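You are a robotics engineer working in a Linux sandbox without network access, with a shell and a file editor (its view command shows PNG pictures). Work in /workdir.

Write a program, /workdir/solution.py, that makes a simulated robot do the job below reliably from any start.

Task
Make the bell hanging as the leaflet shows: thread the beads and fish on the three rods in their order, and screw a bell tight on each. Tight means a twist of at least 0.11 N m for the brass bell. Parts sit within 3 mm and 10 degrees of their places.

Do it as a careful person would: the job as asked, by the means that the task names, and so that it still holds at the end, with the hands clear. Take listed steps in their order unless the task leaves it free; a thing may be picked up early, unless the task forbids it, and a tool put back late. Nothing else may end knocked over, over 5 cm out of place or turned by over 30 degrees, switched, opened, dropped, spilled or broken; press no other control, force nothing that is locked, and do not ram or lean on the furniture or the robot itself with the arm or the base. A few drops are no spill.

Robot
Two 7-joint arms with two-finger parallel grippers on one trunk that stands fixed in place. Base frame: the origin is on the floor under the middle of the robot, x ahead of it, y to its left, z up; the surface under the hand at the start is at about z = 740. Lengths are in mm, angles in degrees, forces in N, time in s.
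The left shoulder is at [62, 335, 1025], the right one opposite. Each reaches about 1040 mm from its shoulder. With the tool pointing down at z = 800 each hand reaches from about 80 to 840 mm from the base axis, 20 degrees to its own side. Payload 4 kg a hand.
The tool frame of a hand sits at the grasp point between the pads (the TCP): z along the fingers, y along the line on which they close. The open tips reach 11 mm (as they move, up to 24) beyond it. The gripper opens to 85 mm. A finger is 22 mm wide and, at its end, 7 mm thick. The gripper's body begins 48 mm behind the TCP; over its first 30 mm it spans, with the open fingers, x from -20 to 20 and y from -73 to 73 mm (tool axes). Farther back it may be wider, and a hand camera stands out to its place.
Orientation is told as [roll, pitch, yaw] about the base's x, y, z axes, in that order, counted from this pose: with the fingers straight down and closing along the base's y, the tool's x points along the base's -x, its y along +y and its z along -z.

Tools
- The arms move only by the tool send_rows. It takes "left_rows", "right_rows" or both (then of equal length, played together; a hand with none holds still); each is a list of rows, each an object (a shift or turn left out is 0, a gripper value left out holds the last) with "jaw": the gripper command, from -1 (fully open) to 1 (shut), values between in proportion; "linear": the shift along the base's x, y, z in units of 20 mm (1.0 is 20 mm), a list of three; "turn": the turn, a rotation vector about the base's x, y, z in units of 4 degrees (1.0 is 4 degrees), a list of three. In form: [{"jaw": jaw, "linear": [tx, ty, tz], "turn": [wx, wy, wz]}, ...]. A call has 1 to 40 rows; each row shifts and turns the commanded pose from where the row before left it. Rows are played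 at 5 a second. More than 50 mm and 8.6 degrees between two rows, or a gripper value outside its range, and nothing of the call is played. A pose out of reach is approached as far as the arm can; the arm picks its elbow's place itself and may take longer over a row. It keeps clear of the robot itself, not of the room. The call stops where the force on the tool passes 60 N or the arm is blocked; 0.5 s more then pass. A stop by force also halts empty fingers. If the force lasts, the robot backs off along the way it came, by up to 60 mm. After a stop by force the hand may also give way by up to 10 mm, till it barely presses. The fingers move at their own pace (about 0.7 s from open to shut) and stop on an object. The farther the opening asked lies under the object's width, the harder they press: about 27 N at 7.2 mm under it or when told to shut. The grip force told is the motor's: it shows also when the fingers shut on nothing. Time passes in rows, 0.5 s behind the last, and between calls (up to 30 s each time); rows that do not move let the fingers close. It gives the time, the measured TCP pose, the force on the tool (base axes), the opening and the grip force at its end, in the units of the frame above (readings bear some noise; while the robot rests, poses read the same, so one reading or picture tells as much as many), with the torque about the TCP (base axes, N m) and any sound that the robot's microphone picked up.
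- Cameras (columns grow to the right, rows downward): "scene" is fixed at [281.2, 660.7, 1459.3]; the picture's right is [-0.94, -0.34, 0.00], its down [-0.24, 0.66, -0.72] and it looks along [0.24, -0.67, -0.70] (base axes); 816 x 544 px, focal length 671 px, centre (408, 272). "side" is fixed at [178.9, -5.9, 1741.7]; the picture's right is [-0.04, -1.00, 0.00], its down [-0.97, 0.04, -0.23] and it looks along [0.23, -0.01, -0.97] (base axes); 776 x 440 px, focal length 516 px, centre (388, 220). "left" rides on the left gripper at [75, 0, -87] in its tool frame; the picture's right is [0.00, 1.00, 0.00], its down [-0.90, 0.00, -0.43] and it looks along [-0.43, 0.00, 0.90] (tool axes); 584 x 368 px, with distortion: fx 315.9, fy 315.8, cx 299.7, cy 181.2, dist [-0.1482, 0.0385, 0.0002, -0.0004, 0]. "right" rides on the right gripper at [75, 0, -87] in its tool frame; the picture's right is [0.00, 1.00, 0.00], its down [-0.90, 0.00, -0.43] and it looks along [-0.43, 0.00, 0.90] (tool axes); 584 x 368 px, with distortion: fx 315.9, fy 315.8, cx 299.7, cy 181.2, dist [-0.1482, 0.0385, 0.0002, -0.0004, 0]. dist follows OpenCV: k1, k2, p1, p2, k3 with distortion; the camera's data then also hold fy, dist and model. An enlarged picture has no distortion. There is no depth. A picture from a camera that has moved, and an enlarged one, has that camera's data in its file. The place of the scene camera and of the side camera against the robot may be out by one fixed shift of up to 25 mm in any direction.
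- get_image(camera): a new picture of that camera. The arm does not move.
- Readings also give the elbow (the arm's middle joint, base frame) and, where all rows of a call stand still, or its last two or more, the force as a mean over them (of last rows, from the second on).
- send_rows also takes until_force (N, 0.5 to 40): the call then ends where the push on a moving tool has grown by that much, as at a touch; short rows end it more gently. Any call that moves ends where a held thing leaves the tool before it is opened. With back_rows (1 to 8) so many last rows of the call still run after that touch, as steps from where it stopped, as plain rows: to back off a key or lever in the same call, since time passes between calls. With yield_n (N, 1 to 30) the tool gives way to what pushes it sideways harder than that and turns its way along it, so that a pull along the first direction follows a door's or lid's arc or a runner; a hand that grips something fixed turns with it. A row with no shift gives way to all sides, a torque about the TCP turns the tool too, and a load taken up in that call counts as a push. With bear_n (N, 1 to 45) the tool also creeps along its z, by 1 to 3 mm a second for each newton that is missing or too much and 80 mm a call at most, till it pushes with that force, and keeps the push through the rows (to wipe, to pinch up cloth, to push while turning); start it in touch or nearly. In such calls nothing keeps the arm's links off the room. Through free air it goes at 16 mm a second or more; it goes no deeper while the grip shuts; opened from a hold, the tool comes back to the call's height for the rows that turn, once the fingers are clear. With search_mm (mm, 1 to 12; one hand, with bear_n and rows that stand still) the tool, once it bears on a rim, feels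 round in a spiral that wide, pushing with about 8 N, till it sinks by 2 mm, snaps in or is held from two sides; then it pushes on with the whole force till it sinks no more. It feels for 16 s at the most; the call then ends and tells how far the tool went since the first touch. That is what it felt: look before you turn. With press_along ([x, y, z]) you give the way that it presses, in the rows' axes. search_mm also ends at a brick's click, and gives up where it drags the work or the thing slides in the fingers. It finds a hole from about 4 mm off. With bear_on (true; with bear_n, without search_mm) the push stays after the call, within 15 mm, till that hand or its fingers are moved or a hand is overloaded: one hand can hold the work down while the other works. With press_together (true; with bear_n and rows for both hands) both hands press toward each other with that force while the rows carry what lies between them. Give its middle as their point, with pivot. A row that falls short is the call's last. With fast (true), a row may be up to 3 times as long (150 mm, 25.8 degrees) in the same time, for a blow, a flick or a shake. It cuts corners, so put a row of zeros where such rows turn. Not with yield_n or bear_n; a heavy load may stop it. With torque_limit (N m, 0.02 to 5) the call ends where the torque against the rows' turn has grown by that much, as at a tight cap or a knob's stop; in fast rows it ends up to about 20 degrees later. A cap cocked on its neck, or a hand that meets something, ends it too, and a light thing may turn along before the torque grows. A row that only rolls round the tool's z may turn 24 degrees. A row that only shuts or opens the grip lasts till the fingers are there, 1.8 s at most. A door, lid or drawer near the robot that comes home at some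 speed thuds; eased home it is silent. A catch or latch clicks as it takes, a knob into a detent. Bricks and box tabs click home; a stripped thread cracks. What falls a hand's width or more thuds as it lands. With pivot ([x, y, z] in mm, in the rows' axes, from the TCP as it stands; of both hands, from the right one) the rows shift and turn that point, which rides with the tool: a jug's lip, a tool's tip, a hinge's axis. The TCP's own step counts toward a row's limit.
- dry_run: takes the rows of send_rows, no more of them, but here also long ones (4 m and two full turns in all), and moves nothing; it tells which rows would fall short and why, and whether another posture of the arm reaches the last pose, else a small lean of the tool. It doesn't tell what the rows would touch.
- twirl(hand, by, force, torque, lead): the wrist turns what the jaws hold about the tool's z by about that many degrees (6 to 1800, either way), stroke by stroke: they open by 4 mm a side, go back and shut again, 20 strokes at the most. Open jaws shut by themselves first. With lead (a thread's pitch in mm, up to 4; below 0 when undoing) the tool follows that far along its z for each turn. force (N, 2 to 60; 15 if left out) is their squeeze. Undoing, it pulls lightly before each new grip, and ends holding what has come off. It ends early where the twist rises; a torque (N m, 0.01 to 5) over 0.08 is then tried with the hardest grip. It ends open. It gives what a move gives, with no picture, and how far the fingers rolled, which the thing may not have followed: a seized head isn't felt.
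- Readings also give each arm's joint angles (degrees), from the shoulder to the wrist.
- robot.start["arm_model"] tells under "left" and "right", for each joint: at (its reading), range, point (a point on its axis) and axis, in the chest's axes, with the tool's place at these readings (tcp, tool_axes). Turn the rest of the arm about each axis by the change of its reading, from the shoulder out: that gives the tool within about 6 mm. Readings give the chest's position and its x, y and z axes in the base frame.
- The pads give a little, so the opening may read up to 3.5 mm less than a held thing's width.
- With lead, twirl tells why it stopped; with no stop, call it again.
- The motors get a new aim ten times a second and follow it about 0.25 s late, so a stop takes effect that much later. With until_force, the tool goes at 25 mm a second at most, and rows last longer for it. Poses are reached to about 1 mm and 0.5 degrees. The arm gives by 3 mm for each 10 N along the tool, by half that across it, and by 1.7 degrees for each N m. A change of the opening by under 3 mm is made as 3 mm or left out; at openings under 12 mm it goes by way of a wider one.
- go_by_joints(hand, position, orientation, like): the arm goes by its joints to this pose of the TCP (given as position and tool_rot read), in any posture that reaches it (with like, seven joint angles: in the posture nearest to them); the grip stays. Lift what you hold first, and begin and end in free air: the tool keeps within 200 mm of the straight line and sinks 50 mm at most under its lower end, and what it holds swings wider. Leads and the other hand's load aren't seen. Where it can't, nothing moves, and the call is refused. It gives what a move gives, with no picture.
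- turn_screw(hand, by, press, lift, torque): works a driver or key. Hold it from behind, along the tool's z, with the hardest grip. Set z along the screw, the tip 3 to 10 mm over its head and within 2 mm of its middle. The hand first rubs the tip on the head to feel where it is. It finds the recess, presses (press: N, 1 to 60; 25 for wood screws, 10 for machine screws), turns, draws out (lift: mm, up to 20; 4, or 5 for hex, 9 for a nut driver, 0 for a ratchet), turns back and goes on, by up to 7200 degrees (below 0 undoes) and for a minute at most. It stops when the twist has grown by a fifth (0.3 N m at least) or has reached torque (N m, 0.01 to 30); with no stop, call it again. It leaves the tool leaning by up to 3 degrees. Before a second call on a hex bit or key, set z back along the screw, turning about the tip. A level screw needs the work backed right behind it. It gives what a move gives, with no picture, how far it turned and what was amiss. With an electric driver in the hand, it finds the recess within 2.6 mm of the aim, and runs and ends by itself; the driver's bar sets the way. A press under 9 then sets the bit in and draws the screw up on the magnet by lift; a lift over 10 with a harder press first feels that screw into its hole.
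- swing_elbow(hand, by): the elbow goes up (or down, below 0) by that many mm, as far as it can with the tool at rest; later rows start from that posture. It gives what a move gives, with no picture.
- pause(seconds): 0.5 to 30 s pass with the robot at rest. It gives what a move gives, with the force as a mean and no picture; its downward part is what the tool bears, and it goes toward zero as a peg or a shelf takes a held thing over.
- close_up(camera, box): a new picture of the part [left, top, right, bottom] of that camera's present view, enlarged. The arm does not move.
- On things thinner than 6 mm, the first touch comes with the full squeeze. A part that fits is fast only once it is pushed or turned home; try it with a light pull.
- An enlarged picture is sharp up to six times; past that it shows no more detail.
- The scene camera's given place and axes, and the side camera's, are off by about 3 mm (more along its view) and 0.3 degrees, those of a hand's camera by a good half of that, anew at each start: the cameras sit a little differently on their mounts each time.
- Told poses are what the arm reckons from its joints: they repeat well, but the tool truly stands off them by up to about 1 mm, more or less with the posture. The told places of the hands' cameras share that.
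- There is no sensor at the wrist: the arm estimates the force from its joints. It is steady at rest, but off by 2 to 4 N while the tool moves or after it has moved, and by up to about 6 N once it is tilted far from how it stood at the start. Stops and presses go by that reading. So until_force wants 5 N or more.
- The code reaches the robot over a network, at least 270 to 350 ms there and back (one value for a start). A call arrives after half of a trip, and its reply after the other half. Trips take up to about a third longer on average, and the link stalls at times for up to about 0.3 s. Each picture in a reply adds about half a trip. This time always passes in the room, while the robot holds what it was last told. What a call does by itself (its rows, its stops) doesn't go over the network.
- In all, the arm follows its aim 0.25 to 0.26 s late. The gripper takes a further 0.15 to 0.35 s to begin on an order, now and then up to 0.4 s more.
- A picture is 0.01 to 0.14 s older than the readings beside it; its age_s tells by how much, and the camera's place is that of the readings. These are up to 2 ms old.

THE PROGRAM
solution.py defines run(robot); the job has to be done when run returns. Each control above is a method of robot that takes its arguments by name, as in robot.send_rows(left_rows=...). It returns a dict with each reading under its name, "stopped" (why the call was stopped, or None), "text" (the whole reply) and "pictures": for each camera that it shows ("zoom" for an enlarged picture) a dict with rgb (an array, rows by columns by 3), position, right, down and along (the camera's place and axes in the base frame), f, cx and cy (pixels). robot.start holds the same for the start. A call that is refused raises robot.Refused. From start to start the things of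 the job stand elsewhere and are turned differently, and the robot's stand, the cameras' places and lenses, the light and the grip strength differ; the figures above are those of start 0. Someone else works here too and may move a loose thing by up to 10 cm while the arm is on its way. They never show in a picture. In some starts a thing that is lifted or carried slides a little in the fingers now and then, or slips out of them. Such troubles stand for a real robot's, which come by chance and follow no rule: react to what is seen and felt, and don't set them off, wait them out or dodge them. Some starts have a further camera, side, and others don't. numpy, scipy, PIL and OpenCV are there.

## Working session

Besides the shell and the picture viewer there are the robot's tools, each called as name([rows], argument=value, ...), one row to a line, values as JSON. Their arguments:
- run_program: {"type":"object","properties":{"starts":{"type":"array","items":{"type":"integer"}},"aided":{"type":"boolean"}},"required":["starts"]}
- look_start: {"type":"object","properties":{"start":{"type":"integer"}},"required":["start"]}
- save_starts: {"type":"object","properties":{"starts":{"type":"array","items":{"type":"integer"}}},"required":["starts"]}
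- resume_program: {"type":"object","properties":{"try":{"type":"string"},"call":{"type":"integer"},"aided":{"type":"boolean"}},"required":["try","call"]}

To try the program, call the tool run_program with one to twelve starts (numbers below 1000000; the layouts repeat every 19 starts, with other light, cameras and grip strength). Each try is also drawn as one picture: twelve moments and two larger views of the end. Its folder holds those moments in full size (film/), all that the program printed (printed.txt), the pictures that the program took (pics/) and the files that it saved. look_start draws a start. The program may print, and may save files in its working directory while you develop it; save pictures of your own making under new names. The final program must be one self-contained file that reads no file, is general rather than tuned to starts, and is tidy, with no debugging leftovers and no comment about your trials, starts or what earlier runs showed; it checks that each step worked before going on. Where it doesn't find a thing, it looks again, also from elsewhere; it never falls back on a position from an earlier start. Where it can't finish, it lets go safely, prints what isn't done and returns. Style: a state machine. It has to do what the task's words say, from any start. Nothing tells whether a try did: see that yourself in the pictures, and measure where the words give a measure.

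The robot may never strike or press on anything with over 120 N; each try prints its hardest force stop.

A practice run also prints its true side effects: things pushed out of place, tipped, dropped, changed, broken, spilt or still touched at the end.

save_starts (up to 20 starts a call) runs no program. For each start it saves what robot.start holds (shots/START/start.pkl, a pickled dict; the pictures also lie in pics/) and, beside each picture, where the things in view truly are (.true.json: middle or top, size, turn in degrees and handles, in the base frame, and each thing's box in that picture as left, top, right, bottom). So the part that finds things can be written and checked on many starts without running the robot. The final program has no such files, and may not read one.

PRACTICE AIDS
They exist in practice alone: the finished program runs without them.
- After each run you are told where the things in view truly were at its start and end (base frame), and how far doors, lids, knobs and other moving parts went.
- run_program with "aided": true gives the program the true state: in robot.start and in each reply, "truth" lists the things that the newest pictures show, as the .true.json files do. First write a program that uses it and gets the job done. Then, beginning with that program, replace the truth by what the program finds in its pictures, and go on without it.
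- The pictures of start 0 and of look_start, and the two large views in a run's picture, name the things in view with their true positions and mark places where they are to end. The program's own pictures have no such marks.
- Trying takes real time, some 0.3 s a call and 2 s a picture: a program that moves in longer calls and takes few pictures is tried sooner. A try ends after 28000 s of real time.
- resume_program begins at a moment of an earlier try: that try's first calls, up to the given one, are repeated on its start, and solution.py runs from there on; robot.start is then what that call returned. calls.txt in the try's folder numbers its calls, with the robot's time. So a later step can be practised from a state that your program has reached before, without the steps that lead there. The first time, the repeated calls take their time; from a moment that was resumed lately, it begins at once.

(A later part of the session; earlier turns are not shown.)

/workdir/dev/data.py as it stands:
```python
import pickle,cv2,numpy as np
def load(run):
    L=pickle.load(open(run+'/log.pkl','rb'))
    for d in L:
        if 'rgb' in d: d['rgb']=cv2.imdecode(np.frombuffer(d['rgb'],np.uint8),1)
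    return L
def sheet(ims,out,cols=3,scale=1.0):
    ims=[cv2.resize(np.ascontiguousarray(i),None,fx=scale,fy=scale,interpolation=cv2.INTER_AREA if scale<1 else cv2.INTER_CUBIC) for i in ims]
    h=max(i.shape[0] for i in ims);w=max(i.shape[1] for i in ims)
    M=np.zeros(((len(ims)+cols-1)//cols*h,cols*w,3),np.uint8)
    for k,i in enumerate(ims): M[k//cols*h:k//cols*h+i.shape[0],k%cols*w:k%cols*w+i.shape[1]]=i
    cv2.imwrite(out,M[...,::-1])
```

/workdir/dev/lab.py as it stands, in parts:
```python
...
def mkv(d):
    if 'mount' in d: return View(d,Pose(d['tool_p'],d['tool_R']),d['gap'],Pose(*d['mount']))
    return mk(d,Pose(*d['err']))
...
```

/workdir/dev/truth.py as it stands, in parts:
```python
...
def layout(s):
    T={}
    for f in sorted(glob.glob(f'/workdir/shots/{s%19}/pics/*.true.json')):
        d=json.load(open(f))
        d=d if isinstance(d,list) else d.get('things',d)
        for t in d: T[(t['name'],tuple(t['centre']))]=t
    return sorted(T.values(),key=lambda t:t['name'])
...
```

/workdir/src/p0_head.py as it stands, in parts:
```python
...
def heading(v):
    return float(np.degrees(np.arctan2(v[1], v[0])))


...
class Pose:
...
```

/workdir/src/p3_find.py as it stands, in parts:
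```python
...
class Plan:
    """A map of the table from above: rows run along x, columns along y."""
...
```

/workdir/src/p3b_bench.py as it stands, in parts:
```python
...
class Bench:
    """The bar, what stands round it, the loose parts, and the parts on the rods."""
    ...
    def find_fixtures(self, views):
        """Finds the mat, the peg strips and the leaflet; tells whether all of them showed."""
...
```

```bash
cd /workdir; cat src/p4_arm.py src/p5_plan.py
```

```text
# ---------------------------------------------------------------- the arms

class Blocked(Exception):
    """A move did not get where it was meant to."""


class OutOfReach(Blocked):
    """The arm has no way to a pose."""


class Dropped(Exception):
    """The part has left the fingers."""


class Kinematics:
    """The arm's joints, to tell beforehand which poses it reaches and in what posture."""

    EASY = np.array([0.0, 20.0, -25.0, 85.0, 10.0, 80.0, 0.0])
    PULL = np.array([0.3, 0.3, 1.0, 0.0, 0.3, 0.3, 0.0])
    SPARE = np.array([10.0, 10.0, 10.0, 1.0, 10.0, 5.0, 15.0])

    def __init__(self, start, side):
        model = start["arm_model"][side]
        chest = Pose(np.array(start["chest position"]), np.array(start["chest axes"]).T)
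        self.at = np.array(model["at"])
        self.low, self.high = np.array(model["range"]).T
        self.points = chest.to_base(model["point"])
        self.axes = unit(np.array(model["axis"]) @ chest.R.T)
        self.tool = chest @ Pose(np.array(model["tcp"]), np.array(model["tool_axes"]).T)
        self.shoulder = self.points[1]
        self.hand_length = np.linalg.norm(self.points[5] - self.tool.p)
        self.span = (np.linalg.norm(self.points[3] - self.points[1])
                     + np.linalg.norm(self.points[5] - self.points[3]))
        self.roll_per_yaw = float(np.sign(self.axes[6] @ Z))

    def forward(self, q):
        moved = Pose(np.zeros(3))
        points, axes = np.empty((7, 3)), np.empty((7, 3))
        for i in range(7):
            points[i], axes[i] = moved.to_base(self.points[i]), moved.R @ self.axes[i]
            R = turn(axes[i], q[i] - self.at[i])
            moved = Pose(points[i] - R @ points[i], R) @ moved
        return moved @ self.tool, points, axes

    def stretch(self, pose):
        """The distance from shoulder to wrist at this tool pose."""
        return np.linalg.norm(pose.backed(self.hand_length).p - self.shoulder)

    def within_reach(self, pose):
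        """The pose, moved level toward or away from the shoulder if the arm could not take it up."""
        wrist = pose.backed(self.hand_length).p - self.shoulder
        stretch = np.clip(np.linalg.norm(wrist), 290.0, self.span - 4)
        level = np.sqrt(max(stretch ** 2 - wrist[2] ** 2, 0.0)) * unit(wrist[:2])
        return pose.shifted(np.r_[level - wrist[:2], 0.0])

    def strain(self, pose):
        """How near its limits the arm is at this pose: 0 at ease, infinite where it does not reach."""
        stretch = self.stretch(pose)
        q = self.solve(pose) if stretch < self.span - 2 else None
        if q is None:
            return np.inf
        return (max(0.0, stretch - self.span + 30) / 15 + max(0.0, 350 - stretch) / 40
                + max(0.0, abs(q[6]) - 125) / 15 + max(0.0, abs(q[5]) - 100) / 10)

    def solve(self, pose):
        """Joint angles for this tool pose in an easy posture, or None."""
        wrist = pose.backed(self.hand_length).p
        if not 250 < self.stretch(pose) < self.span + 5 or wrist[0] < 150:
            return None
        q = self.EASY.copy()
        q[0] = np.sign(self.axes[0] @ Z) * heading(wrist - self.shoulder) - 15
        yaw_error = pose.lean_and_yaw()[1] - self.forward(q)[0].lean_and_yaw()[1]
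        q[6] = self.roll_per_yaw * wrap(yaw_error)
        low, high = self.low + self.SPARE, self.high - self.SPARE
        for _ in range(40):
            tool, points, axes = self.forward(q)
            error = np.r_[pose.p - tool.p, 4 * turn_of(pose.R @ tool.R.T)]
            J = np.r_[np.radians(np.cross(axes, tool.p - points)).T, 4 * axes.T]
            q[6] = wrap(q[6])
            inside = np.clip(q, low + 4, high - 4)
            cramped = (inside != q) & (np.arange(7) != 3)
            pull = 1e-3 * np.where(cramped, 30.0, self.PULL) + 1e-4
            aim = np.where(cramped, inside, np.where(self.PULL > 0, self.EASY, q))
            step = np.linalg.solve(J.T @ J + np.diag(pull), J.T @ error + pull * (aim - q))
            q += step * min(1.0, 25.0 / np.abs(step).max())
            q[3] = max(q[3], self.low[3])
            if np.abs(step).max() < 0.2:
                break
        fits = np.linalg.norm(error) < 2.5 and np.all((q > low) & (q < high))
        return q if fits else None


class Arm:
    """One arm with its gripper and camera."""

    def __init__(self, robot, side):
        self.robot, self.side, self.sign = robot, side, 1 if side == "left" else -1
        self.joints = Kinematics(robot.start, side)
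        self.lens = robot.start["pictures"][side]
        self.take(robot.start, resync=True)
        axes = np.array([self.lens[name] for name in ("right", "down", "along")], float).T
        self.mount = self.pose.inverse() @ Pose(np.array(self.lens["position"], float), axes)
        self.load = np.zeros((0, 3))

    def take(self, reply, resync=False):
        """Keeps the readings of a reply."""
        self.reply = reply
        R = Rotation.from_euler("xyz", self.reading("tool_rot"), degrees=True).as_matrix()
        self.pose = Pose(self.reading("position"), R @ TOOL_DOWN)
        self.q = self.reading("joint angles")
        self.gap = float(self.reading("finger_gap"))
        if resync or reply["stopped"]:
            self.aim = self.pose
        return reply["stopped"]

    def reading(self, name):
        return np.array(self.reply[f"{self.side}_{name}"], float)

    def rows(self, poses):
        return [{"linear": ((b.p - a.p) / 20).tolist(), "turn": (turn_of(b.R @ a.R.T) / 4).tolist()}
                for a, b in zip([self.aim] + poses, poses)]

    def send(self, rows, **options):
        stopped = self.take(self.robot.send_rows(**{f"{self.side}_rows": rows}, **options))
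        if stopped and "left the tool" in stopped:
            raise Dropped
        return stopped

    def play(self, poses, **options):
        """Follows the poses; returns why the arm stopped early, or None."""
        for first in range(0, len(poses), 40):
            batch = poses[first:first + 40]
            rows = self.rows(batch)
            self.aim = batch[-1]
            stopped = self.send(rows, **options)
            if not stopped and np.linalg.norm(self.pose.p - self.aim.p) > 4:
                stopped = self.send([{}] * 3)
            if not stopped and np.linalg.norm(self.pose.p - self.aim.p) > 6:
                self.aim, stopped = self.pose, "fell short"
            if stopped:
                return stopped
        return None

    def line(self, pose, step=25.0, **options):
        return self.play(between(self.aim, pose, step), **options)

    def settle(self, pose):
        """Goes to a nearby pose and takes out most of what the arm lands beside it."""
        stopped = self.line(pose)
        for _ in range(2):
            error = pose.p - self.pose.p
            if stopped or np.abs(error[:2]).max() < 0.4:
                break
            stopped = self.line(self.aim.shifted(0.6 * error))
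        return stopped

    def set_gap(self, gap):
        return self.send([{"jaw": float(np.clip(1 - 2 * gap / 85.0, -1, 1))}])

    def twirl(self, degrees, torque):
        return self.take(self.robot.twirl(hand=self.side, by=degrees, lead=THREAD_PITCH, torque=torque), resync=True)

    def points(self):
        """The hand as it stands, with what it holds, in the tool frame."""
        gap = 5 * round(self.gap / 5)
        return np.vstack([*hand_points(gap, gap), self.load])

    def route(self, goal, terrain):
        """Poses that lead to the goal: straight up, across just clear of the terrain, straight down."""
        q = self.joints.solve(goal)
        if q is None:
            raise OutOfReach("no posture there")
        short = wrap(goal.lean_and_yaw()[1] - self.aim.lean_and_yaw()[1])
        by_wrist = self.joints.roll_per_yaw * (q[6] - self.q[6])
        way = [self.aim] + between(self.aim, goal, 28, short + 360.0 * round((by_wrist - short) / 360.0))
        if terrain is not None:
            points, order = self.points(), np.arange(len(way))
            apart = np.abs(order[:, None] - order)
            for _ in range(2):
                way = [self.joints.within_reach(pose) for pose in way]
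                need = np.array([pose.p[2] + 15 - terrain.clearance(pose.to_base(points), terrain.TRAVEL_MARGIN)
                                 for pose in way])
                floor = (need - 25 * np.maximum(apart - 1, 0)).max(1)
                way = [pose.at_height(max(pose.p[2], z)) for pose, z in zip(way, floor)]
        way = [self.joints.within_reach(pose) for pose in way]
        poses = []
        for a, b in zip([self.aim] + way, way + [goal]):
            poses += between(a, b, 40) + [b] * (b is way[0] or b is way[-1] or b is goal)
        return poses

    def reaches(self, poses):
        """Whether the robot itself finds that it can follow the poses."""
        rows = self.rows(poses[::-1][::len(poses) // 40 + 1][::-1])
        return "fall short" not in self.robot.dry_run(**{f"{self.side}_rows": rows})["text"]

    def fly(self, goal, terrain):
        """Travels to the goal, by way of a fresh posture if the present one does not get there."""
        poses = self.route(goal, terrain)
        if not self.reaches(poses):
            self.go_home(terrain)
            poses = self.route(goal, terrain)
            if not self.reaches(poses):
                raise OutOfReach("no way there")
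        stopped = self.play(poses)
        if not stopped and np.linalg.norm(self.pose.p - goal.p) > 2.5:
            self.aim = self.pose
            stopped = self.line(goal)
        if stopped:
            raise Blocked(stopped)

    def go_home(self, terrain=None):
        """Takes up an easy posture, high over this arm's side of the table."""
        home = Pose(np.array([400.0, 280.0 * self.sign, 1100.0]), tool_turn(90 * self.sign))
        if terrain is not None:
            self.play(self.route(home, terrain))
        if self.pose.p[2] < 1000:
            self.line(self.joints.within_reach(self.pose.at_height(1050)), 40)
        angles = Rotation.from_matrix(home.R @ TOOL_DOWN).as_euler("xyz", degrees=True)
        try:
            self.take(self.robot.go_by_joints(hand=self.side, position=home.p.tolist(), orientation=angles.tolist(),
                                              like=self.joints.solve(home).tolist()), resync=True)
        except self.robot.Refused as refusal:
            raise Blocked(str(refusal))

    def park(self, terrain):
        self.fly(Pose(np.array([360.0, 480.0 * self.sign, 1080.0]), tool_turn(90 * self.sign)), terrain)

    def pose_to_see(self, point, distance, R, off_axis=(0.0, 0.0)):
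        """The tool pose with axes R that has the point at that distance from the camera.

        off_axis is how far right and down of the picture's middle it is to show, in degrees.
        """
        ray = unit(np.r_[np.tan(np.radians(off_axis)), 1.0])
        return Pose(point - R @ self.mount.to_base(distance * ray), R)

    def picture(self, point=None, radius=None):
        """An enlarged picture that shows a ball around the point, or else the whole view."""
        height, width = self.lens["rgb"].shape[:2]
        box = np.array([0.0, 0.0, width, height])
        if point is not None:
            seen = (self.pose @ self.mount).to_local(point)
            x = seen[:2] / seen[2]
            k1, k2 = self.lens["dist"][:2]
            middle = (x * (1 + k1 * (x @ x) + k2 * (x @ x) ** 2) * self.lens["f"]
                      + [self.lens["cx"], self.lens["cy"]])
            half = np.array([width / height, 1.0]) * np.clip(
                radius * self.lens["f"] / seen[2], height / 12, height / 2)
            middle = np.clip(middle, half, box[2:] - half)
            box = np.r_[middle - half, middle + half]
        picture = self.robot.close_up(camera=self.side, box=[int(round(b)) for b in box])["pictures"]["zoom"]
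        return View(picture, self.pose, self.gap, self.mount)


# ---------------------------------------------------------------- choosing grips and places

MOST_LEAN = 55.0            # of the tool from the vertical
MOST_SLANT = 30.0           # of the tool from a part's hole, for threading
BELL_SEAT = 3.0             # a bell stands this much higher before it is screwed on
RELAY_COST = 9.0            # of setting a part down and taking it anew
STRAIGHTEDGE = 35.0         # the opening at which the finger tips meet a fish's head and tail
ROOM_COST = {5: 0.0, 3: 0.7, 1: 3.0, 0: np.inf}


@dataclass
class Hold:
    """How a part sits in the hand."""
    shape: Shape
    held: Pose               # the part in the tool frame
    width: float
    opening: float

    def upright(self):
        """The same hold, with the end of the hole that faces the palm as the part's top where it has two."""
        if self.shape is BELL or self.held.R[2, 2] <= 0:
            return self
        return replace(self, held=Pose(self.held.p, self.held.R @ turn(X, 180)))

    def slant(self):
        return angle(self.held.R[:, 2], -Z)

    def tool_for(self, part_pose):
        return part_pose @ self.held.inverse()

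    def hover(self, part_pose, tip):
        """The tool pose from which the camera sees the part and, just below and beside it, a rod's tip."""
        tool = self.tool_for(part_pose.at_height(tip[2] + self.shape.half_height + 12))
        overhang = (self.shape.points @ self.held.R[0]).max()
        return tool.shifted(-(overhang + 13) * unit(tool.R[:, 0] * [1, 1, 0]))

    def threadable(self):
        """Whether it can go on a rod as it is held; a fish has to be held by its sides."""
        return self.slant() < MOST_SLANT + 1 and abs(self.width - self.shape.width) < 1

    def least_fall(self, attitude):
        """How far over the mat the part is, in this attitude, when the hand is just clear of it."""
        tool = self.tool_for(Pose(rest_height(self.shape, attitude) * Z, attitude))
        if angle(tool.R[:, 2], -Z) > MOST_LEAN:
            return np.inf
        fingers, body = (tool.to_base(points)[:, 2].min() for points in hand_points(self.opening, self.width))
        return max(0.5, 2.2 - fingers, 3.2 - body)

    def resting_attitude(self):
        """How the part can be set down from this hold, or None.

        If possible it stands, or leans so little that it rights itself; else it lies on its side.
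        """
        excess = max(0.0, self.slant() - MOST_LEAN + 0.1)
        toward_upright = turn(unit(np.cross(-self.held.R[2], Z)), excess)
        if excess < (5 if self.shape is BELL else 18) and self.least_fall(toward_upright) < 5:
            return toward_upright
        on_side = turn(swing(unit(self.held.R[2] * [self.shape is not FISH, 1, 0]), -Z))
        return on_side if self.least_fall(on_side) < 6 else None


@dataclass
class Grip:
    arm: Arm
    part: Part
    rod: str                 # None for a part that is only to be moved out of the way
    tool: Pose
    hold: Hold
    cost: float


@dataclass
class Pinch:
    """A line along which the pads can close on a part, in the part's frame."""
    closing: np.ndarray
    width: float
    middle: np.ndarray
    depths: tuple            # how far the tips may reach past the middle, the best first
    sides: tuple = (0, 3, -3, 6, -6)
    least_slant: float = 0.0


def pinches(shape):
    ends = [Pinch(s * Z, 2 * shape.half_height, 0 * Z, (5, 3, 1)) for s in (1, -1)]
    if shape is FISH:
        return (ends + [Pinch(s * Y, 14.0, 2 * X, (2, -1, -4, -7), (0, 4, -4, 9, -9)) for s in (1, -1)]
                + [Pinch(s * X, FISH_LENGTH, FISH_MIDDLE, (5, 3, 2, 1, 0), (0,), 65) for s in (1, -1)])
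    middle, depths = (9 * Z, (9, 6, 3)) if shape is BELL else (0 * Z, (5, 3.5, 2))
    return ends + [Pinch(turn(Z, a) @ Y, shape.width, middle, depths) for a in range(0, 360, 15)]


def approaches(part):
    """The ways in which the hand can come at the part, cheapest first: cost, tool axes (part frame), pinch."""
    found = []
    for pinch in pinches(part.shape):
        closing = pinch.closing
        for slant in range(-180, 180, 10) if abs(part.pose.R[2] @ closing) < 0.5 else ():
            along = turn(closing, slant) @ (Y if closing[2] else -Z)
            lean, off_hole = angle(part.pose.R @ along, -Z), angle(along, -Z)
            if part.shape is not BELL:
                off_hole = min(off_hole, 180 - off_hole)
            if lean <= MOST_LEAN and off_hole >= pinch.least_slant:
                found.append((lean / 20 + off_hole / 14, np.c_[np.cross(closing, along), closing, along], pinch))
    return sorted(found, key=lambda approach: approach[0])


def holds(part, R, pinch):
    """The holds of one approach, cheapest first: cost, tool pose, hold.

    They differ by where the part comes to lie on the pads, and by the opening.
    """
    options = [(0.4 * (pinch.depths[0] - depth) + 0.25 * abs(side) + (11 - spare) / 3, depth, side, spare)
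               for depth in pinch.depths for side in pinch.sides for spare in (11, 7)]
    for cost, depth, side, spare in sorted(options):
        tool = Pose(pinch.middle + R @ [side, 0, depth - tip_reach(pinch.width)], R)
        yield cost, part.pose @ tool, Hold(part.shape, tool.inverse(), pinch.width, pinch.width + spare).upright()


class Planner:
    """Chooses how to take a part, and how to stand the hand to thread it or set it down."""

    def __init__(self, bench, arms):
        self.bench, self.arms = bench, arms

    @staticmethod
    def turning(arm, tool):
        """A small cost for turning the hand away from how it stands."""
        return np.linalg.norm(turn_of(tool.R @ arm.pose.R.T)) / 200

    def threading(self, arm, hold, rod, terrain):
        """Where the part is to be let go on the rod, and the cost; None if it can't be threaded so."""
        hold = replace(hold, held=Pose(hold.held.p * [1, 0, 1], hold.held.R))
        seat = self.bench.seat(rod, hold.shape).shifted((BELL_SEAT if hold.shape is BELL else 0.8) * Z)
        tip = self.bench.rod_tip(rod)
        slide = tip[2] - seat.p[2] + hold.shape.half_height
        best = (None, np.inf)
        turned = [seat @ Pose(np.zeros(3), turn(Z, yaw)) for yaw in range(0, 1 if hold.shape is FISH else 360, 20)]
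        for pose in sorted(turned, key=lambda pose: self.turning(arm, hold.tool_for(pose))):
            tool = hold.tool_for(pose)
            cost = self.turning(arm, tool)
            if cost < best[1] - 0.2:
                rise = next((rise for rise in np.arange(0, max(slide - 12, 1), 3.0)
                             if terrain.room(tool.shifted(rise * Z), hold.opening, hold.width) >= 3), np.inf)
                cost += rise / 30
            if cost < best[1] - 0.2:
                cost += arm.joints.strain(tool.shifted((slide + 8) * Z))
            if cost < best[1] - 0.2:
                cost += arm.joints.strain(hold.hover(pose, tip)) / 2
            if cost < best[1] - 0.2:
                best = (pose.shifted(rise * Z), cost)
        return best

    def setting_down(self, arm, kind, hold, rod, terrain):
        """A pose for the part on a free spot of the mat, from where it can be taken on toward the rod, or None."""
        attitude = hold.resting_attitude()
        if attitude is None:
            return None
        fall, options = hold.least_fall(attitude), []
        for rank, spot in enumerate(terrain.free_spots(np.array([420.0, 0.0, MAT_Z]), 8)):
            for yaw in range(0, 360, 30):
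                pose = Pose(spot + (rest_height(hold.shape, attitude) + fall) * Z, turn(Z, yaw) @ attitude)
                tool = hold.tool_for(pose)
                cost = 0.5 * rank + self.turning(arm, tool) + ROOM_COST[terrain.room(tool, hold.opening, hold.width)]
                if np.isfinite(cost):
                    options.append((cost + max(arm.joints.strain(tool), arm.joints.strain(tool.shifted(60 * Z))), pose))
        poses = [pose for cost, pose in sorted(options, key=lambda option: option[0]) if np.isfinite(cost)]
        for pose in poses[:24:3] if rod else ():
            onward = self.grip(Part(kind, pose.shifted(-fall * Z)), rod, arm, [])
            if onward and onward.cost < (RELAY_COST if attitude[2, 2] > 0.5 else 2 * RELAY_COST + 3):
                return pose
        return poses[0] if poses else None

    def twirling(self, bell, busy_arm):
        """The arm and the tool pose for turning a bell: upright, or leaning the least that brings it in reach."""
        for lean, arm in product(np.arange(0, 6, 0.5), sorted(self.arms, key=lambda arm: arm is not busy_arm)):
            outward = unit((bell.pose.p - arm.joints.shoulder) * [1, 1, 0])
            R = turn(np.cross(outward, Z), lean) @ tool_turn(90 * arm.sign)
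            tool = Pose(bell.pose.p + 9 * Z, R).backed(6)
            if np.isfinite(arm.joints.strain(tool.backed(25))):
                return arm, tool
        raise OutOfReach("no arm gets over the bell")

    def straightening(self, rod, pose, busy_arm):
        """The arm, and its tool poses before and at the touch, that lay both finger tips on a fish's side.

        The fish, on this rod, is to end at that pose.
        """
        terrain, options = Terrain(self.bench, self.bench.stacks[rod]), []
        for lean, side, camera in product((55, 45), (1, -1), (1, -1)):
            R = tool_turn(90 * side * camera, camera * lean)
            edge = R @ [-11 * camera, 0, tip_reach(STRAIGHTEDGE)]
            tools = [pose @ Pose(FISH_MIDDLE - side * (FISH.width / 2 + away) * Y - edge, R) for away in (30, 0)]
            room = min(terrain.room(tool, STRAIGHTEDGE, STRAIGHTEDGE) for tool in tools)
            for arm in self.arms if room else ():
                cost = ROOM_COST[room] + max(map(arm.joints.strain, tools)) + (55 - lean) / 10 + (arm is not busy_arm)
                options.append((cost, arm, tools))
        cost, arm, tools = min(options, key=lambda option: option[0], default=(np.inf, None, None))
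        if np.isinf(cost):
            raise OutOfReach("no hand gets at the fish")
        return arm, *tools

    def grip(self, part, rod, busy_arm, shunned):
        """The cheapest grip that brings the part toward the rod (or to a free spot, with no rod), or None.

        Grips that are turned like one of the shunned (arm, tool pose) pairs nearby are left out.
        """
        terrain, best, least, onward = Terrain(self.bench, [part]), None, np.inf, {}

        def strain(arm, tool):
            if any(other is arm and np.linalg.norm(pose.p - tool.p) < 60
                   and np.linalg.norm(turn_of(pose.R @ tool.R.T)) < 35 for other, pose in shunned):
                return np.inf
            return max(arm.joints.strain(tool), arm.joints.strain(tool.backed(60)))

        def onward_cost(arm, hold):
            axes = hold.held.R if hold.shape is FISH else hold.held.R[:, 2]
            key = (arm, hold.opening, *np.round(np.r_[hold.held.p, axes.ravel()], 1))
            if key not in onward:
                direct = self.threading(arm, hold, rod, terrain)[1] if rod and hold.threadable() else np.inf
                attitude = hold.resting_attitude()
                by_way_of_mat = np.inf if attitude is None else RELAY_COST * (1 if attitude[2, 2] > 0.5 else 2)
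                onward[key] = min(direct, by_way_of_mat)
            return onward[key]

        for approach_cost, R, pinch in approaches(part):
            strains = {}
            for hold_cost, tool, hold in holds(part, R, pinch):
                if approach_cost + hold_cost + (0 if rod and hold.threadable() else RELAY_COST) > least:
                    break
                room = min(terrain.room(tool.backed(back), hold.opening, hold.width) for back in (0, 15, 35))
                for arm in self.arms if room else ():
                    cost = (approach_cost + hold_cost + ROOM_COST[room] + self.turning(arm, tool)
                            + (arm is not busy_arm) + max(0.0, -arm.sign * tool.p[1] - 100) / 60)
                    if cost < least and arm not in strains:
                        strains[arm] = strain(arm, tool)
                    if cost < least and cost + strains[arm] < least:
                        cost += strains[arm] + onward_cost(arm, hold)
                        if cost < least:
                            best, least = Grip(arm, part, rod, tool, hold, cost), cost
        return best
```

```bash
cd /workdir; cat dev/wrap.py dev/hook_skew.py dev/lab.py dev/step.sh dev/show.py
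```

```text
# ======== dev wrapper
import pickle, time, traceback
np.set_printoptions(precision=1, suppress=True, linewidth=250)
LOGF = None
RECORD = []
CTX = {"state": "", "job": None, "truth": None, "t": 0, "indent": ""}
def log(*a):
    print(*a, file=LOGF, flush=True)
class Spy:
    def __init__(s, robot): s.r = robot; s.start = robot.start; s.Refused = robot.Refused; s.n = 0
    def __getattr__(s, name):
        f = getattr(s.r, name)
        def g(**k):
            s.n += 1
            try: r = f(**k)
            except s.Refused as e:
                log("    REFUSED", name, str(e)[:200]); raise
            CTX["t"] = r.get("t", CTX["t"]); CTX["n"] = s.n
            if "truth" in r and name in ("close_up", "get_image"): CTX["truth"] = r["truth"]
            if name == "dry_run":
                if "fall short" in r["text"]: log("    dry:", r["text"][:200].replace("\n", " "))
            elif r.get("stopped") and not (CTX["state"] == "thread" and "as was asked" in r["stopped"]) or "heard" in r["text"] or name == "twirl":
                side = "left" if "left_rows" in k or k.get("hand") == "left" else "right"
                log("    stop", name, f"#{s.n}", str(r.get("stopped"))[:110], np.array(r[side + "_position"]), np.array(r[side + "_ft_force"]),
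                    {a: r[a] for a in r if a in ("fingers rolled", "strokes", "sound", "heard")}, r["text"][r["text"].find("heard") - 10:][:80] if "heard" in r["text"] else "")
            return r
        return g
_vi = View.__init__
def _vinit(s, picture, tool, gap, mount):
    _vi(s, picture, tool, gap, mount)
    j = CTX["job"]
    d = {k: picture[k] for k in ("f", "cx", "cy", "position", "right", "down", "along")}
    d.update(rgb=cv2.imencode(".jpg", picture["rgb"], [cv2.IMWRITE_JPEG_QUALITY, 97, cv2.IMWRITE_JPEG_SAMPLING_FACTOR, cv2.IMWRITE_JPEG_SAMPLING_FACTOR_444])[1].tobytes(),
             tool_p=tool.p, tool_R=tool.R, gap=gap, mount=(mount.p, mount.R), tag=CTX["state"], truth=CTX["truth"], n=CTX.get("n"), fits=[], side=j.arm.side, step=14 - len(j.todo),
             held=(j.hold.held.p, j.hold.held.R, j.hold.width) if j.hold else None, kind=j.grip.part.kind if j.grip else None,
             bar=(j.bench.bar.p, j.bench.bar.R) if j.bench else None)
    s.rec = d; s.idx = len(RECORD); RECORD.append(d)
View.__init__ = _vinit
def nearest_truth(kind, p):
    T = [t for t in CTX["truth"] or [] if t["name"].split()[-1] == kind.split()[-1]]
    if not T: return ""
    t = min(T, key=lambda t: np.linalg.norm(np.array(t["centre"]) - p))
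    return f"| true d={p - np.array(t['centre'])} yaw {t['yaw']} tilt {t['tilt']}"
def mid(part): return part.pose.to_base([5.75, 0, 0]) if part.shape is FISH else part.pose.p
def tell(part): return f"{part.kind} {mid(part)} tilt {part.tilt():.0f} yaw {heading(part.pose.R[:, 0]):.0f} sh {part.share:.2f}"
_pf = Part.fitted
def _fitted(s, views, doubt, **o):
    r = _pf(s, views, doubt, **o)
    CTX["view"] = views[0]
    if CTX["state"] in ("grasp", "check", "straighten", "inspect") and len(views) == 1 and not views[0].rec["fits"]:
        views[0].rec["fits"].append((r.kind, r.pose.p, r.pose.R))
        log(f"    fit v{views[0].idx}", tell(r), "moved", r.pose.p - s.pose.p, nearest_truth(r.kind, mid(r)))
    return r
Part.fitted = _fitted
_mh = Job.measure_hold
def _measure_hold(s):
    old = s.hold.held
    r = _mh(s); view = CTX["view"]
    new = s.hold.held; part = Part(s.grip.part.kind, view.tool @ new)
    part.share = match([part.shape], part.pose, [view], 0.6).share()
    view.rec["fits"].append((part.kind, part.pose.p, part.pose.R))
    log(f"    hold v{view.idx} gap {s.arm.gap} held", new.p, "d", new.p - old.p, "dturn", turn_of(new.R @ old.R.T), f"slant {s.hold.slant():.0f} sh {part.share:.2f}", nearest_truth(part.kind, mid(part)))
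    return r
Job.measure_hold = _measure_hold
_sr = Bench.sight_tip
def _sight_tip(s, rod, view):
    old = s.rod_tip(rod); r = _sr(s, rod, view)
    view.rec["tip"] = r
    log("    rod", rod, r, "d", None if r is None else r - old)
    return r
Bench.sight_tip = _sight_tip
_sp = Bench.sight_part
def _sight_part(s, rod, place, view):
    r = _sp(s, rod, place, view)
    if not r: log("    NOT SEEN", rod, place, f"v{view.idx}")
    return r
Bench.sight_part = _sight_part
def P2(p): return None if p is None else (p.p.copy(), p.R.copy())
def snap(j):
    b = j.bench; pt = lambda q: (q.kind, P2(q.pose), q.share, q.views, q.failures)
    return dict(state=CTX["state"], n=CTX.get("n", 0), todo=list(j.todo), slack=list(j.slack), arm=j.arm.side, view=len(RECORD),
                arms=[(P2(a.pose), P2(a.mount), a.q, a.gap) for a in j.arms], hold=j.hold and (j.grip.part.kind, P2(j.hold.held), j.hold.width, j.hold.opening),
                bench=b and dict(bar=P2(b.bar), holder=P2(b.holder), mat=P2(b.mat), leaflet=P2(b.leaflet), strips=[P2(q) for q in b.strips],
                                 loose=[pt(q) for q in b.loose], stacks={r: [pt(q) for q in st] for r, st in b.stacks.items()}))
SNAPS = []
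_settle, _line = Arm.settle, Arm.line
def _settle2(s, pose):
    n = CTX["n"]; r = _settle(s, pose); CTX["target"] = pose
    log("    settle calls", CTX["n"] - n, "err(tool)", (s.pose.p - pose.p) @ pose.R, "aim", (s.aim.p - pose.p) @ pose.R, "turn", turn_of(pose.R.T @ s.pose.R)); return r
def _line2(s, pose, step=25.0, **o):
    r = _line(s, pose, step, **o)
    if o and CTX["state"] == "thread":
        t = CTX["target"]; d = s.pose.p - t.p
        log("    descent", "STOP" if r else "ok", f"depth {-d[2] - 4:.1f} lat(tool)", (d * [1, 1, 0]) @ t.R[:, :2], "F", s.reading("ft_force"))
    return r
Arm.settle, Arm.line = _settle2, _line2
_cal = calibrate
def calibrate(bar, mount, views):
    r = _cal(bar, mount, views); log("    cal", len(views), r[0].p, f"{heading(r[0].R[:, 0]):.1f}", r[1].p, turn_of(r[1].R @ mount.R.T), f"{r[2]:.2f}"); return r
def wrap_state(name):
    f = getattr(Job, name)
    def g(s):
        CTX["state"] = name; t0 = time.process_time(); SNAPS.append(snap(s))
        log(f"{name.upper()} #{CTX.get('n', 0)} t={CTX['t']:.0f}", s.todo[0] if s.todo and name in ("choose", "search") else "")
        try: r = f(s)
        except Exception as e:
            log("    EXC", type(e).__name__, e); ODD.append(f"{14 - len(s.todo)}:{name}!{type(e).__name__}"); raise
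        if name in ("choose", "look") and s.grip and r.name in ("LOOK", "GRASP"):
            G = s.grip
            log("   ", tell(G.part), nearest_truth(G.part.kind, mid(G.part)) if name == "look" else "", f"-> {G.arm.side} {G.rod} cost {G.cost:.1f} lean {angle(G.tool.R[:, 2], -Z):.0f} yaw {G.tool.lean_and_yaw()[1]:.0f} slant {G.hold.slant():.0f} w {G.hold.width:.0f}+{G.hold.opening - G.hold.width:.0f} cpu {time.process_time() - t0:.1f}")
        if name in ("survey", "search"): log("    loose", len(s.bench.loose), [(p.kind[:3] + p.kind[-4:], *p.pose.p.round().astype(int).tolist(), round(float(p.share), 2)) for p in s.bench.loose] if len(s.bench.loose) + len(s.bench.threaded()) != 14 else "")
        if r is not None and r.name not in EXPECT.get(name, (r.name,)): log("    !!", name, "->", r.name); ODD.append(f"{14 - len(s.todo)}:{name}>{r.name.lower()}")
        return r
    setattr(Job, name, g)
ODD = []
EXPECT = dict(find_bar=["CALIBRATE"], calibrate=["SURVEY"], survey=["CHOOSE"], choose=["LOOK"], look=["GRASP"], grasp=["AIM"], aim=["THREAD"], thread=["CHECK"], check=["NEXT", "TIGHTEN"], tighten=["NEXT", "INSPECT"], recover=[], search=[], inspect=["NEXT"])
for _s in State:
    if _s.name != "DONE": wrap_state(_s.name.lower())
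def run(robot):
    global LOGF
    LOGF = open("log.txt", "w")
    spy = Spy(robot); job = CTX["job"] = Job(spy)
    try: job.run()
    except Exception:
        log(traceback.format_exc()); print(traceback.format_exc()[-600:])
    finally:
        log("END", CTX["t"]); print(f"t={CTX['t']:.0f}", " ".join(ODD)[:400])
        pickle.dump(RECORD, open("log.pkl", "wb")); pickle.dump(SNAPS, open("snaps.pkl", "wb"))
        if job.bench: print("skews", [round(k[2]) for k in job.bench.skews()])

# ---- test hook: at the first final inspection, knock every fish askew
_insp = Job.inspect
def truth_now(tag):
    r = CTX["job"].arm.reply; b = CTX["job"].bench.bar.p
    T = [(t["name"][:3], t["centre"], t["yaw"], t["tilt"]) for t in r.get("truth", []) if t["name"].split()[-1] in ("fish", "bar")]
    log("    TRUTH", tag, T)
def _insp2(s):
    r = _insp(s)
    if len(s.todo) == 1 and not CTX.get("skewed"):
        CTX["skewed"] = True; CTX["state"] = "hook"
        for (rod, place, _), d in zip(s.bench.skews(), (14, -12, 18, -25)):
            try:
                arm, before, touching = s.planner.straightening(rod, s.bench.seat(rod, FISH, place) @ Pose(0 * Z, turn(Z, d)), s.arm)
                s.use(arm).set_gap(STRAIGHTEDGE); arm.fly(before, s.terrain()); F = arm.reading("ft_force")
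                st = arm.line(touching, 2, until_force=8); log("    hook", rod, place, d, arm.side, st, arm.pose.p - touching.p, arm.reading("ft_force") - F); truth_now("touch")
                arm.line(before, 8); truth_now("after")
            except Blocked as e: log("    hook failed", e)
        s.visits.clear()
        return State.INSPECT
    return r
Job.inspect = _insp2
_tw = Arm.twirl
def _tw2(s, *a):
    r = _tw(s, *a); truth_now("twirl"); return r
Arm.twirl = _tw2
import sys,glob,time; sys.path.insert(0,'/workdir/dev')
from data import *
for f in sorted(glob.glob('/workdir/src/p*.py')): exec(compile(open(f).read(),f,'exec'))
np.set_printoptions(precision=2,suppress=True,linewidth=200)
RUNS=sorted(glob.glob('/workdir/runs/01[01]_*'))
NOERR=Pose(np.zeros(3))
def mk(d,err=NOERR):
    tool=Pose(d['tool_p'],d['tool_R']); m=tool.inverse()@Pose(np.array(d['position'],float),np.array([d['right'],d['down'],d['along']],float).T)
    return View(d,tool,d['gap'],Pose(m.p+err.p,err.R@m.R))
def bar_of(L):
    T=L[0]['truth']; b=[t for t in T if t['name'] in('hanging bar','bar holder')]
    if b: B=np.array(b[0]['centre'])
    else: B=np.array([t for t in T if t['name']=='bell peg strip'][0]['centre'])+[35,290,0]
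    B[2]=777; return B
def draw(view,items,k=1):
    im=cv2.resize((view.rgb*255).astype('u1'),None,fx=k,fy=k,interpolation=cv2.INTER_CUBIC)
    for it in items:
        sh,po=it[:2]
        l=outline(sh,po,view,max(1,4/view.scale(po.p)/k))
        for u,o,s in zip(l.uv,l.outer,view.shows(l.uv)):
            if np.abs(u).max()<3000: cv2.circle(im,tuple(np.round((u+.5)*k-.5).astype(int).tolist()),0 if k==1 else 1,((0,255,255) if o else (255,0,255)) if s else (90,90,255),-1)
        if len(it)>2: cv2.putText(im,it[2],tuple((np.clip(view.project(po.p),-999,1999)*k+[8,-12]).astype(int).tolist()),0,.45,(255,255,255),1)
    return im
def true_pose(t):
    c=np.array(t['centre']); n=t['name'].split()[-1]
    if n=='fish':
        R=turn(Z,t['yaw']); return FISH,Pose(c-5.75*R[:,0],R)
    return {'bead':BEAD,'bell':BELL}[n],Pose(c)
import pickle
CAL=pickle.load(open('/workdir/dev/cal.pkl','rb'))
def mkc(r,d): return mk(d,Pose(*CAL[r,d['side']]))
def pairs(r,L):
    for i,d in enumerate(L):
        if d['tag']=='v1' and i+1<len(L) and L[i+1]['tag']=='v2': yield d['thing'],L[i-1],d,L[i+1]
def kind_of(t):
    n=t['name'].split(); return 'bell' if n[-1]=='bell' else n[0]+' '+n[-1]
def bench_of(r,L):
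    b=Bench(Pose(bar_of(L))); ok=b.find_fixtures([mkc(r,d) for d in L if d['tag'] in('survey','leaf')]); assert ok; return b
def centre_of(p): return p.pose.to_base([5.75,0,0]) if p.shape is FISH else p.pose.p
def all_truth(r):
    from truth import layout
    return [t for t in layout(int(r.split('start')[-1])) if t['name'].split()[-1] in('bead','fish','bell')]
def mkv(d):
    if 'mount' in d: return View(d,Pose(d['tool_p'],d['tool_R']),d['gap'],Pose(*d['mount']))
    return mk(d,Pose(*d['err']))
def restore(S,k):
    def pt(t): return Part(t[0],Pose(*t[1]),t[2],0,t[3],t[4])
    B=S['bench']; b=Bench(Pose(*B['bar']))
    for n in('holder','mat','leaflet'): setattr(b,n,B[n] and Pose(*B[n]))
    b.strips=[Pose(*q) for q in B['strips']]; b.loose=[pt(t) for t in B['loose']]; b.stacks={r:[pt(t) for t in s] for r,s in B['stacks'].items()}
    arms=fake_arms(k)
    for a,(p,m,q,g) in zip(arms,S['arms']): a.pose=a.aim=Pose(*p); a.mount=Pose(*m); a.q=q; a.gap=g
    return b,arms
class FakeRobot:
    def __init__(s,k): s.start=pickle.load(open(f'/workdir/shots/{k%19}/start.pkl','rb'))
def fake_arms(k):
    rb=FakeRobot(k); arms=[Arm(rb,s) for s in('left','right')]
    for a in arms: a.pose=Pose(np.array([360,480.*a.sign,1080]),tool_turn(90*a.sign))
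    return arms
#!/bin/bash
# step.sh run step : log lines of one step (0-based)
awk -v n=$2 '/^NEXT/{c++} c==n' runs/$1/log.txt | grep -v -E "settle|^(LOOK|GRASP|AIM|THREAD|NEXT|CHECK) " | cut -c1-${3:-190}
# show.py run out idx...   draws recorded views with fits
exec(open('/workdir/dev/lab.py').read())
if __name__=='__main__':
    L=load(sys.argv[1]); ims=[]
    for i in sys.argv[3:]:
        raw=i.endswith('r'); d=L[int(i.rstrip('r'))]; v=mkv(d)
        items=[] if raw else [(KINDS[k][0],Pose(p,R)) for k,p,R in d['fits']]
        if d.get('tip') is not None and not raw: items.append((rod_shape(0,8),Pose(d['tip']-8*Z)))
        im=draw(v,items); cv2.putText(im,f"{i} {d['tag']} {d['side']}",(5,15),0,.5,(255,255,0),1); ims.append(im)
    sheet(ims,sys.argv[2],cols=min(3,len(ims)) if len(ims)!=4 else 2)
```

```bash
cd /workdir; head -30 runs/018_start59/log.txt | cut -c1-200; cat > /tmp/t12.py <<'E'
exec(open('/workdir/dev/lab.py').read())
L=load('runs/018_start59'); S=pickle.load(open('runs/018_start59/snaps.pkl','rb'))
sv=[i for i,s in enumerate(S) if s['state']=='survey']
for a in sv[:3]:
    v0,v1=S[a]['view'],S[a+1]['view']
    b=Bench(Pose(*S[a]['bench']['bar']))
    views=[mkv(d) for d in L[v0:v1]]
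    bp=Plan.best_place
    def bp2(s,*a,**k):
        r=bp(s,*a,**k); print('  ',r[0].p,heading(r[0].R[:,0]),r[1]); return r
    Plan.best_place=bp2
    print(v0,v1,b.find_fixtures(views)); Plan.best_place=bp
    if a==sv[0]: sheet([(v.rgb*255).astype('u1') for v in views],'view/a.png',cols=3)
E
python /tmp/t12.py
```

```text
READY #0 t=0 
FIND_BAR #6 t=16 
CALIBRATE #9 t=21 
    cal 5 [449.9  60.7 777. ] 0.2 [ 75.7  -0.6 -91.4] [ 0.1 -0.1 -0.1] 0.76
    cal 5 [449.9  60.8 777. ] 0.0 [ 75.6   1.  -85.7] [-0.2 -0.1 -0. ] 0.79
SURVEY #43 t=93 
    loose 0 []
    !! survey -> SURVEY
SURVEY #72 t=143 
    loose 0 []
    !! survey -> SURVEY
SURVEY #104 t=199 
    loose 0 []
    !! survey -> SURVEY
SURVEY #136 t=259 
    loose 0 []
    !! survey -> SURVEY
SURVEY #167 t=327 
    loose 0 []
    !! survey -> SURVEY
SURVEY #202 t=404 
    dry: left hand would fall short: row 14, 15, 16 (row 14: joint 3, 7 at its end (1 is at the shoulder); short by 4.0 mm and 3.0 degrees; another posture of the arm reaches the last pose)
    loose 0 []
    !! survey -> SURVEY
SURVEY #239 t=507 
    loose 0 []
    !! survey -> SURVEY
SURVEY #271 t=565 
    loose 0 []
    !! survey -> SURVEY
   [415.92  59.75 748.  ] 0.04691587282371265 0.7131367921829224
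   [454.92  59.75 758.  ] -88.0 0.6284040808677673
   [ 415.92 -228.25  758.  ] 0.0 0.6893631815910339
   [754.92  23.75 746.5 ] 0.04691587282371265 0.43595805764198303
11 20 False
   [415.92  59.75 748.  ] 0.04691587282371265 0.5900284051895142
   [454.92  62.75 758.  ] -88.0 0.6690686345100403
   [ 415.92 -228.25  758.  ] 0.0 0.7712210416793823
   [658.92 113.75 746.5 ] 2.0469158728237127 0.3953882157802582
20 29 False
   [415.92  59.75 748.  ] 0.04691587282371265 0.6951411366462708
   [451.92  62.75 758.  ] -88.0 0.6601622700691223
   [ 415.92 -228.25  758.  ] 0.0 0.6462051272392273
   [655.92 116.75 746.5 ] 2.0469158728237127 0.3597594201564789
29 38 False
```

View /workdir/view/a.png

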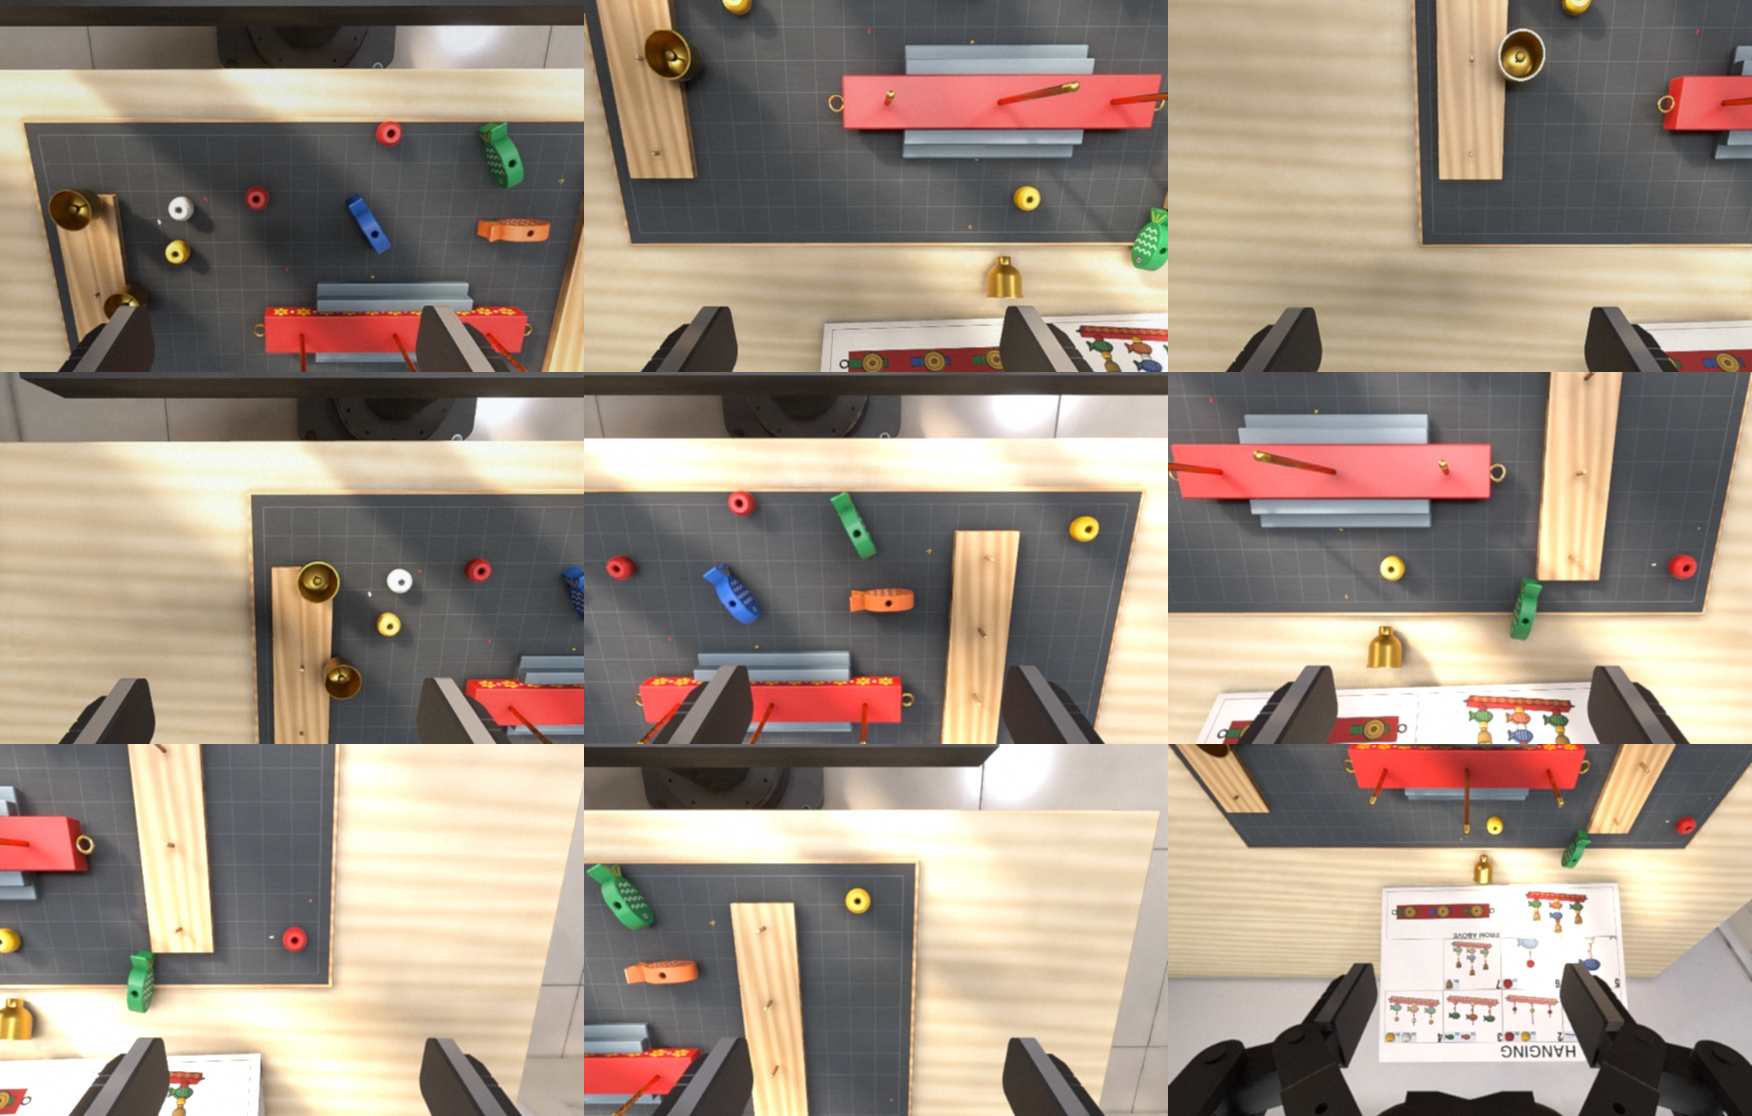

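```bash
cd /workdir; cat dev/truth.py | head -30; cat dev/data.py; python - <<'E'
import sys; sys.path.insert(0,'dev')
from truth import layout
for k in range(19):
    T=layout(k); 
    print(k,[(t['name'],t.get('centre') or t.get('top'),t['yaw']) for t in T if 'leaflet' in t['name'] or 'mat' in t['name'] or 'holder' in t['name']])
E
```

```text
import json,glob,numpy as np
def layout(s):
    T={}
    for f in sorted(glob.glob(f'/workdir/shots/{s%19}/pics/*.true.json')):
        d=json.load(open(f))
        d=d if isinstance(d,list) else d.get('things',d)
        for t in d: T[(t['name'],tuple(t['centre']))]=t
    return sorted(T.values(),key=lambda t:t['name'])
if __name__=='__main__':
    for s in range(19):
        L=layout(s); print('--',s, 'side' if glob.glob(f'/workdir/shots/{s}/pics/*side.png') else '')
        o=[]
        for t in L:
            n=t['name'].split(); n=n[0][:3]+n[-1][:2]
            c=t['centre']; o.append(f"{n}({c[0]:.0f},{c[1]:.0f},{c[2]:.0f}"+(f",y{t['yaw']:.0f}" if 'fish' in t['name'] or t['tilt']>3 else '')+(f",T{t['tilt']}" if t['tilt']>1 else '')+')')
        print(' '.join(o))
import pickle,cv2,numpy as np
def load(run):
    L=pickle.load(open(run+'/log.pkl','rb'))
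    for d in L:
        if 'rgb' in d: d['rgb']=cv2.imdecode(np.frombuffer(d['rgb'],np.uint8),1)
    return L
def sheet(ims,out,cols=3,scale=1.0):
    ims=[cv2.resize(np.ascontiguousarray(i),None,fx=scale,fy=scale,interpolation=cv2.INTER_AREA if scale<1 else cv2.INTER_CUBIC) for i in ims]
    h=max(i.shape[0] for i in ims);w=max(i.shape[1] for i in ims)
    M=np.zeros(((len(ims)+cols-1)//cols*h,cols*w,3),np.uint8)
    for k,i in enumerate(ims): M[k//cols*h:k//cols*h+i.shape[0],k%cols*w:k%cols*w+i.shape[1]]=i
    cv2.imwrite(out,M[...,::-1])
0 []
1 []
2 [('bar holder', [450.0, 60.0, 758.0], -90.0)]
3 []
4 []
5 []
6 []
7 []
8 []
9 []
10 []
11 []
12 [('bar holder', [450.0, 10.0, 758.0], -90.0)]
13 []
14 []
15 []
16 [('bell hanging leaflet', [741.0, 20.0, 873.0], -82.0)]
17 []
18 []
```

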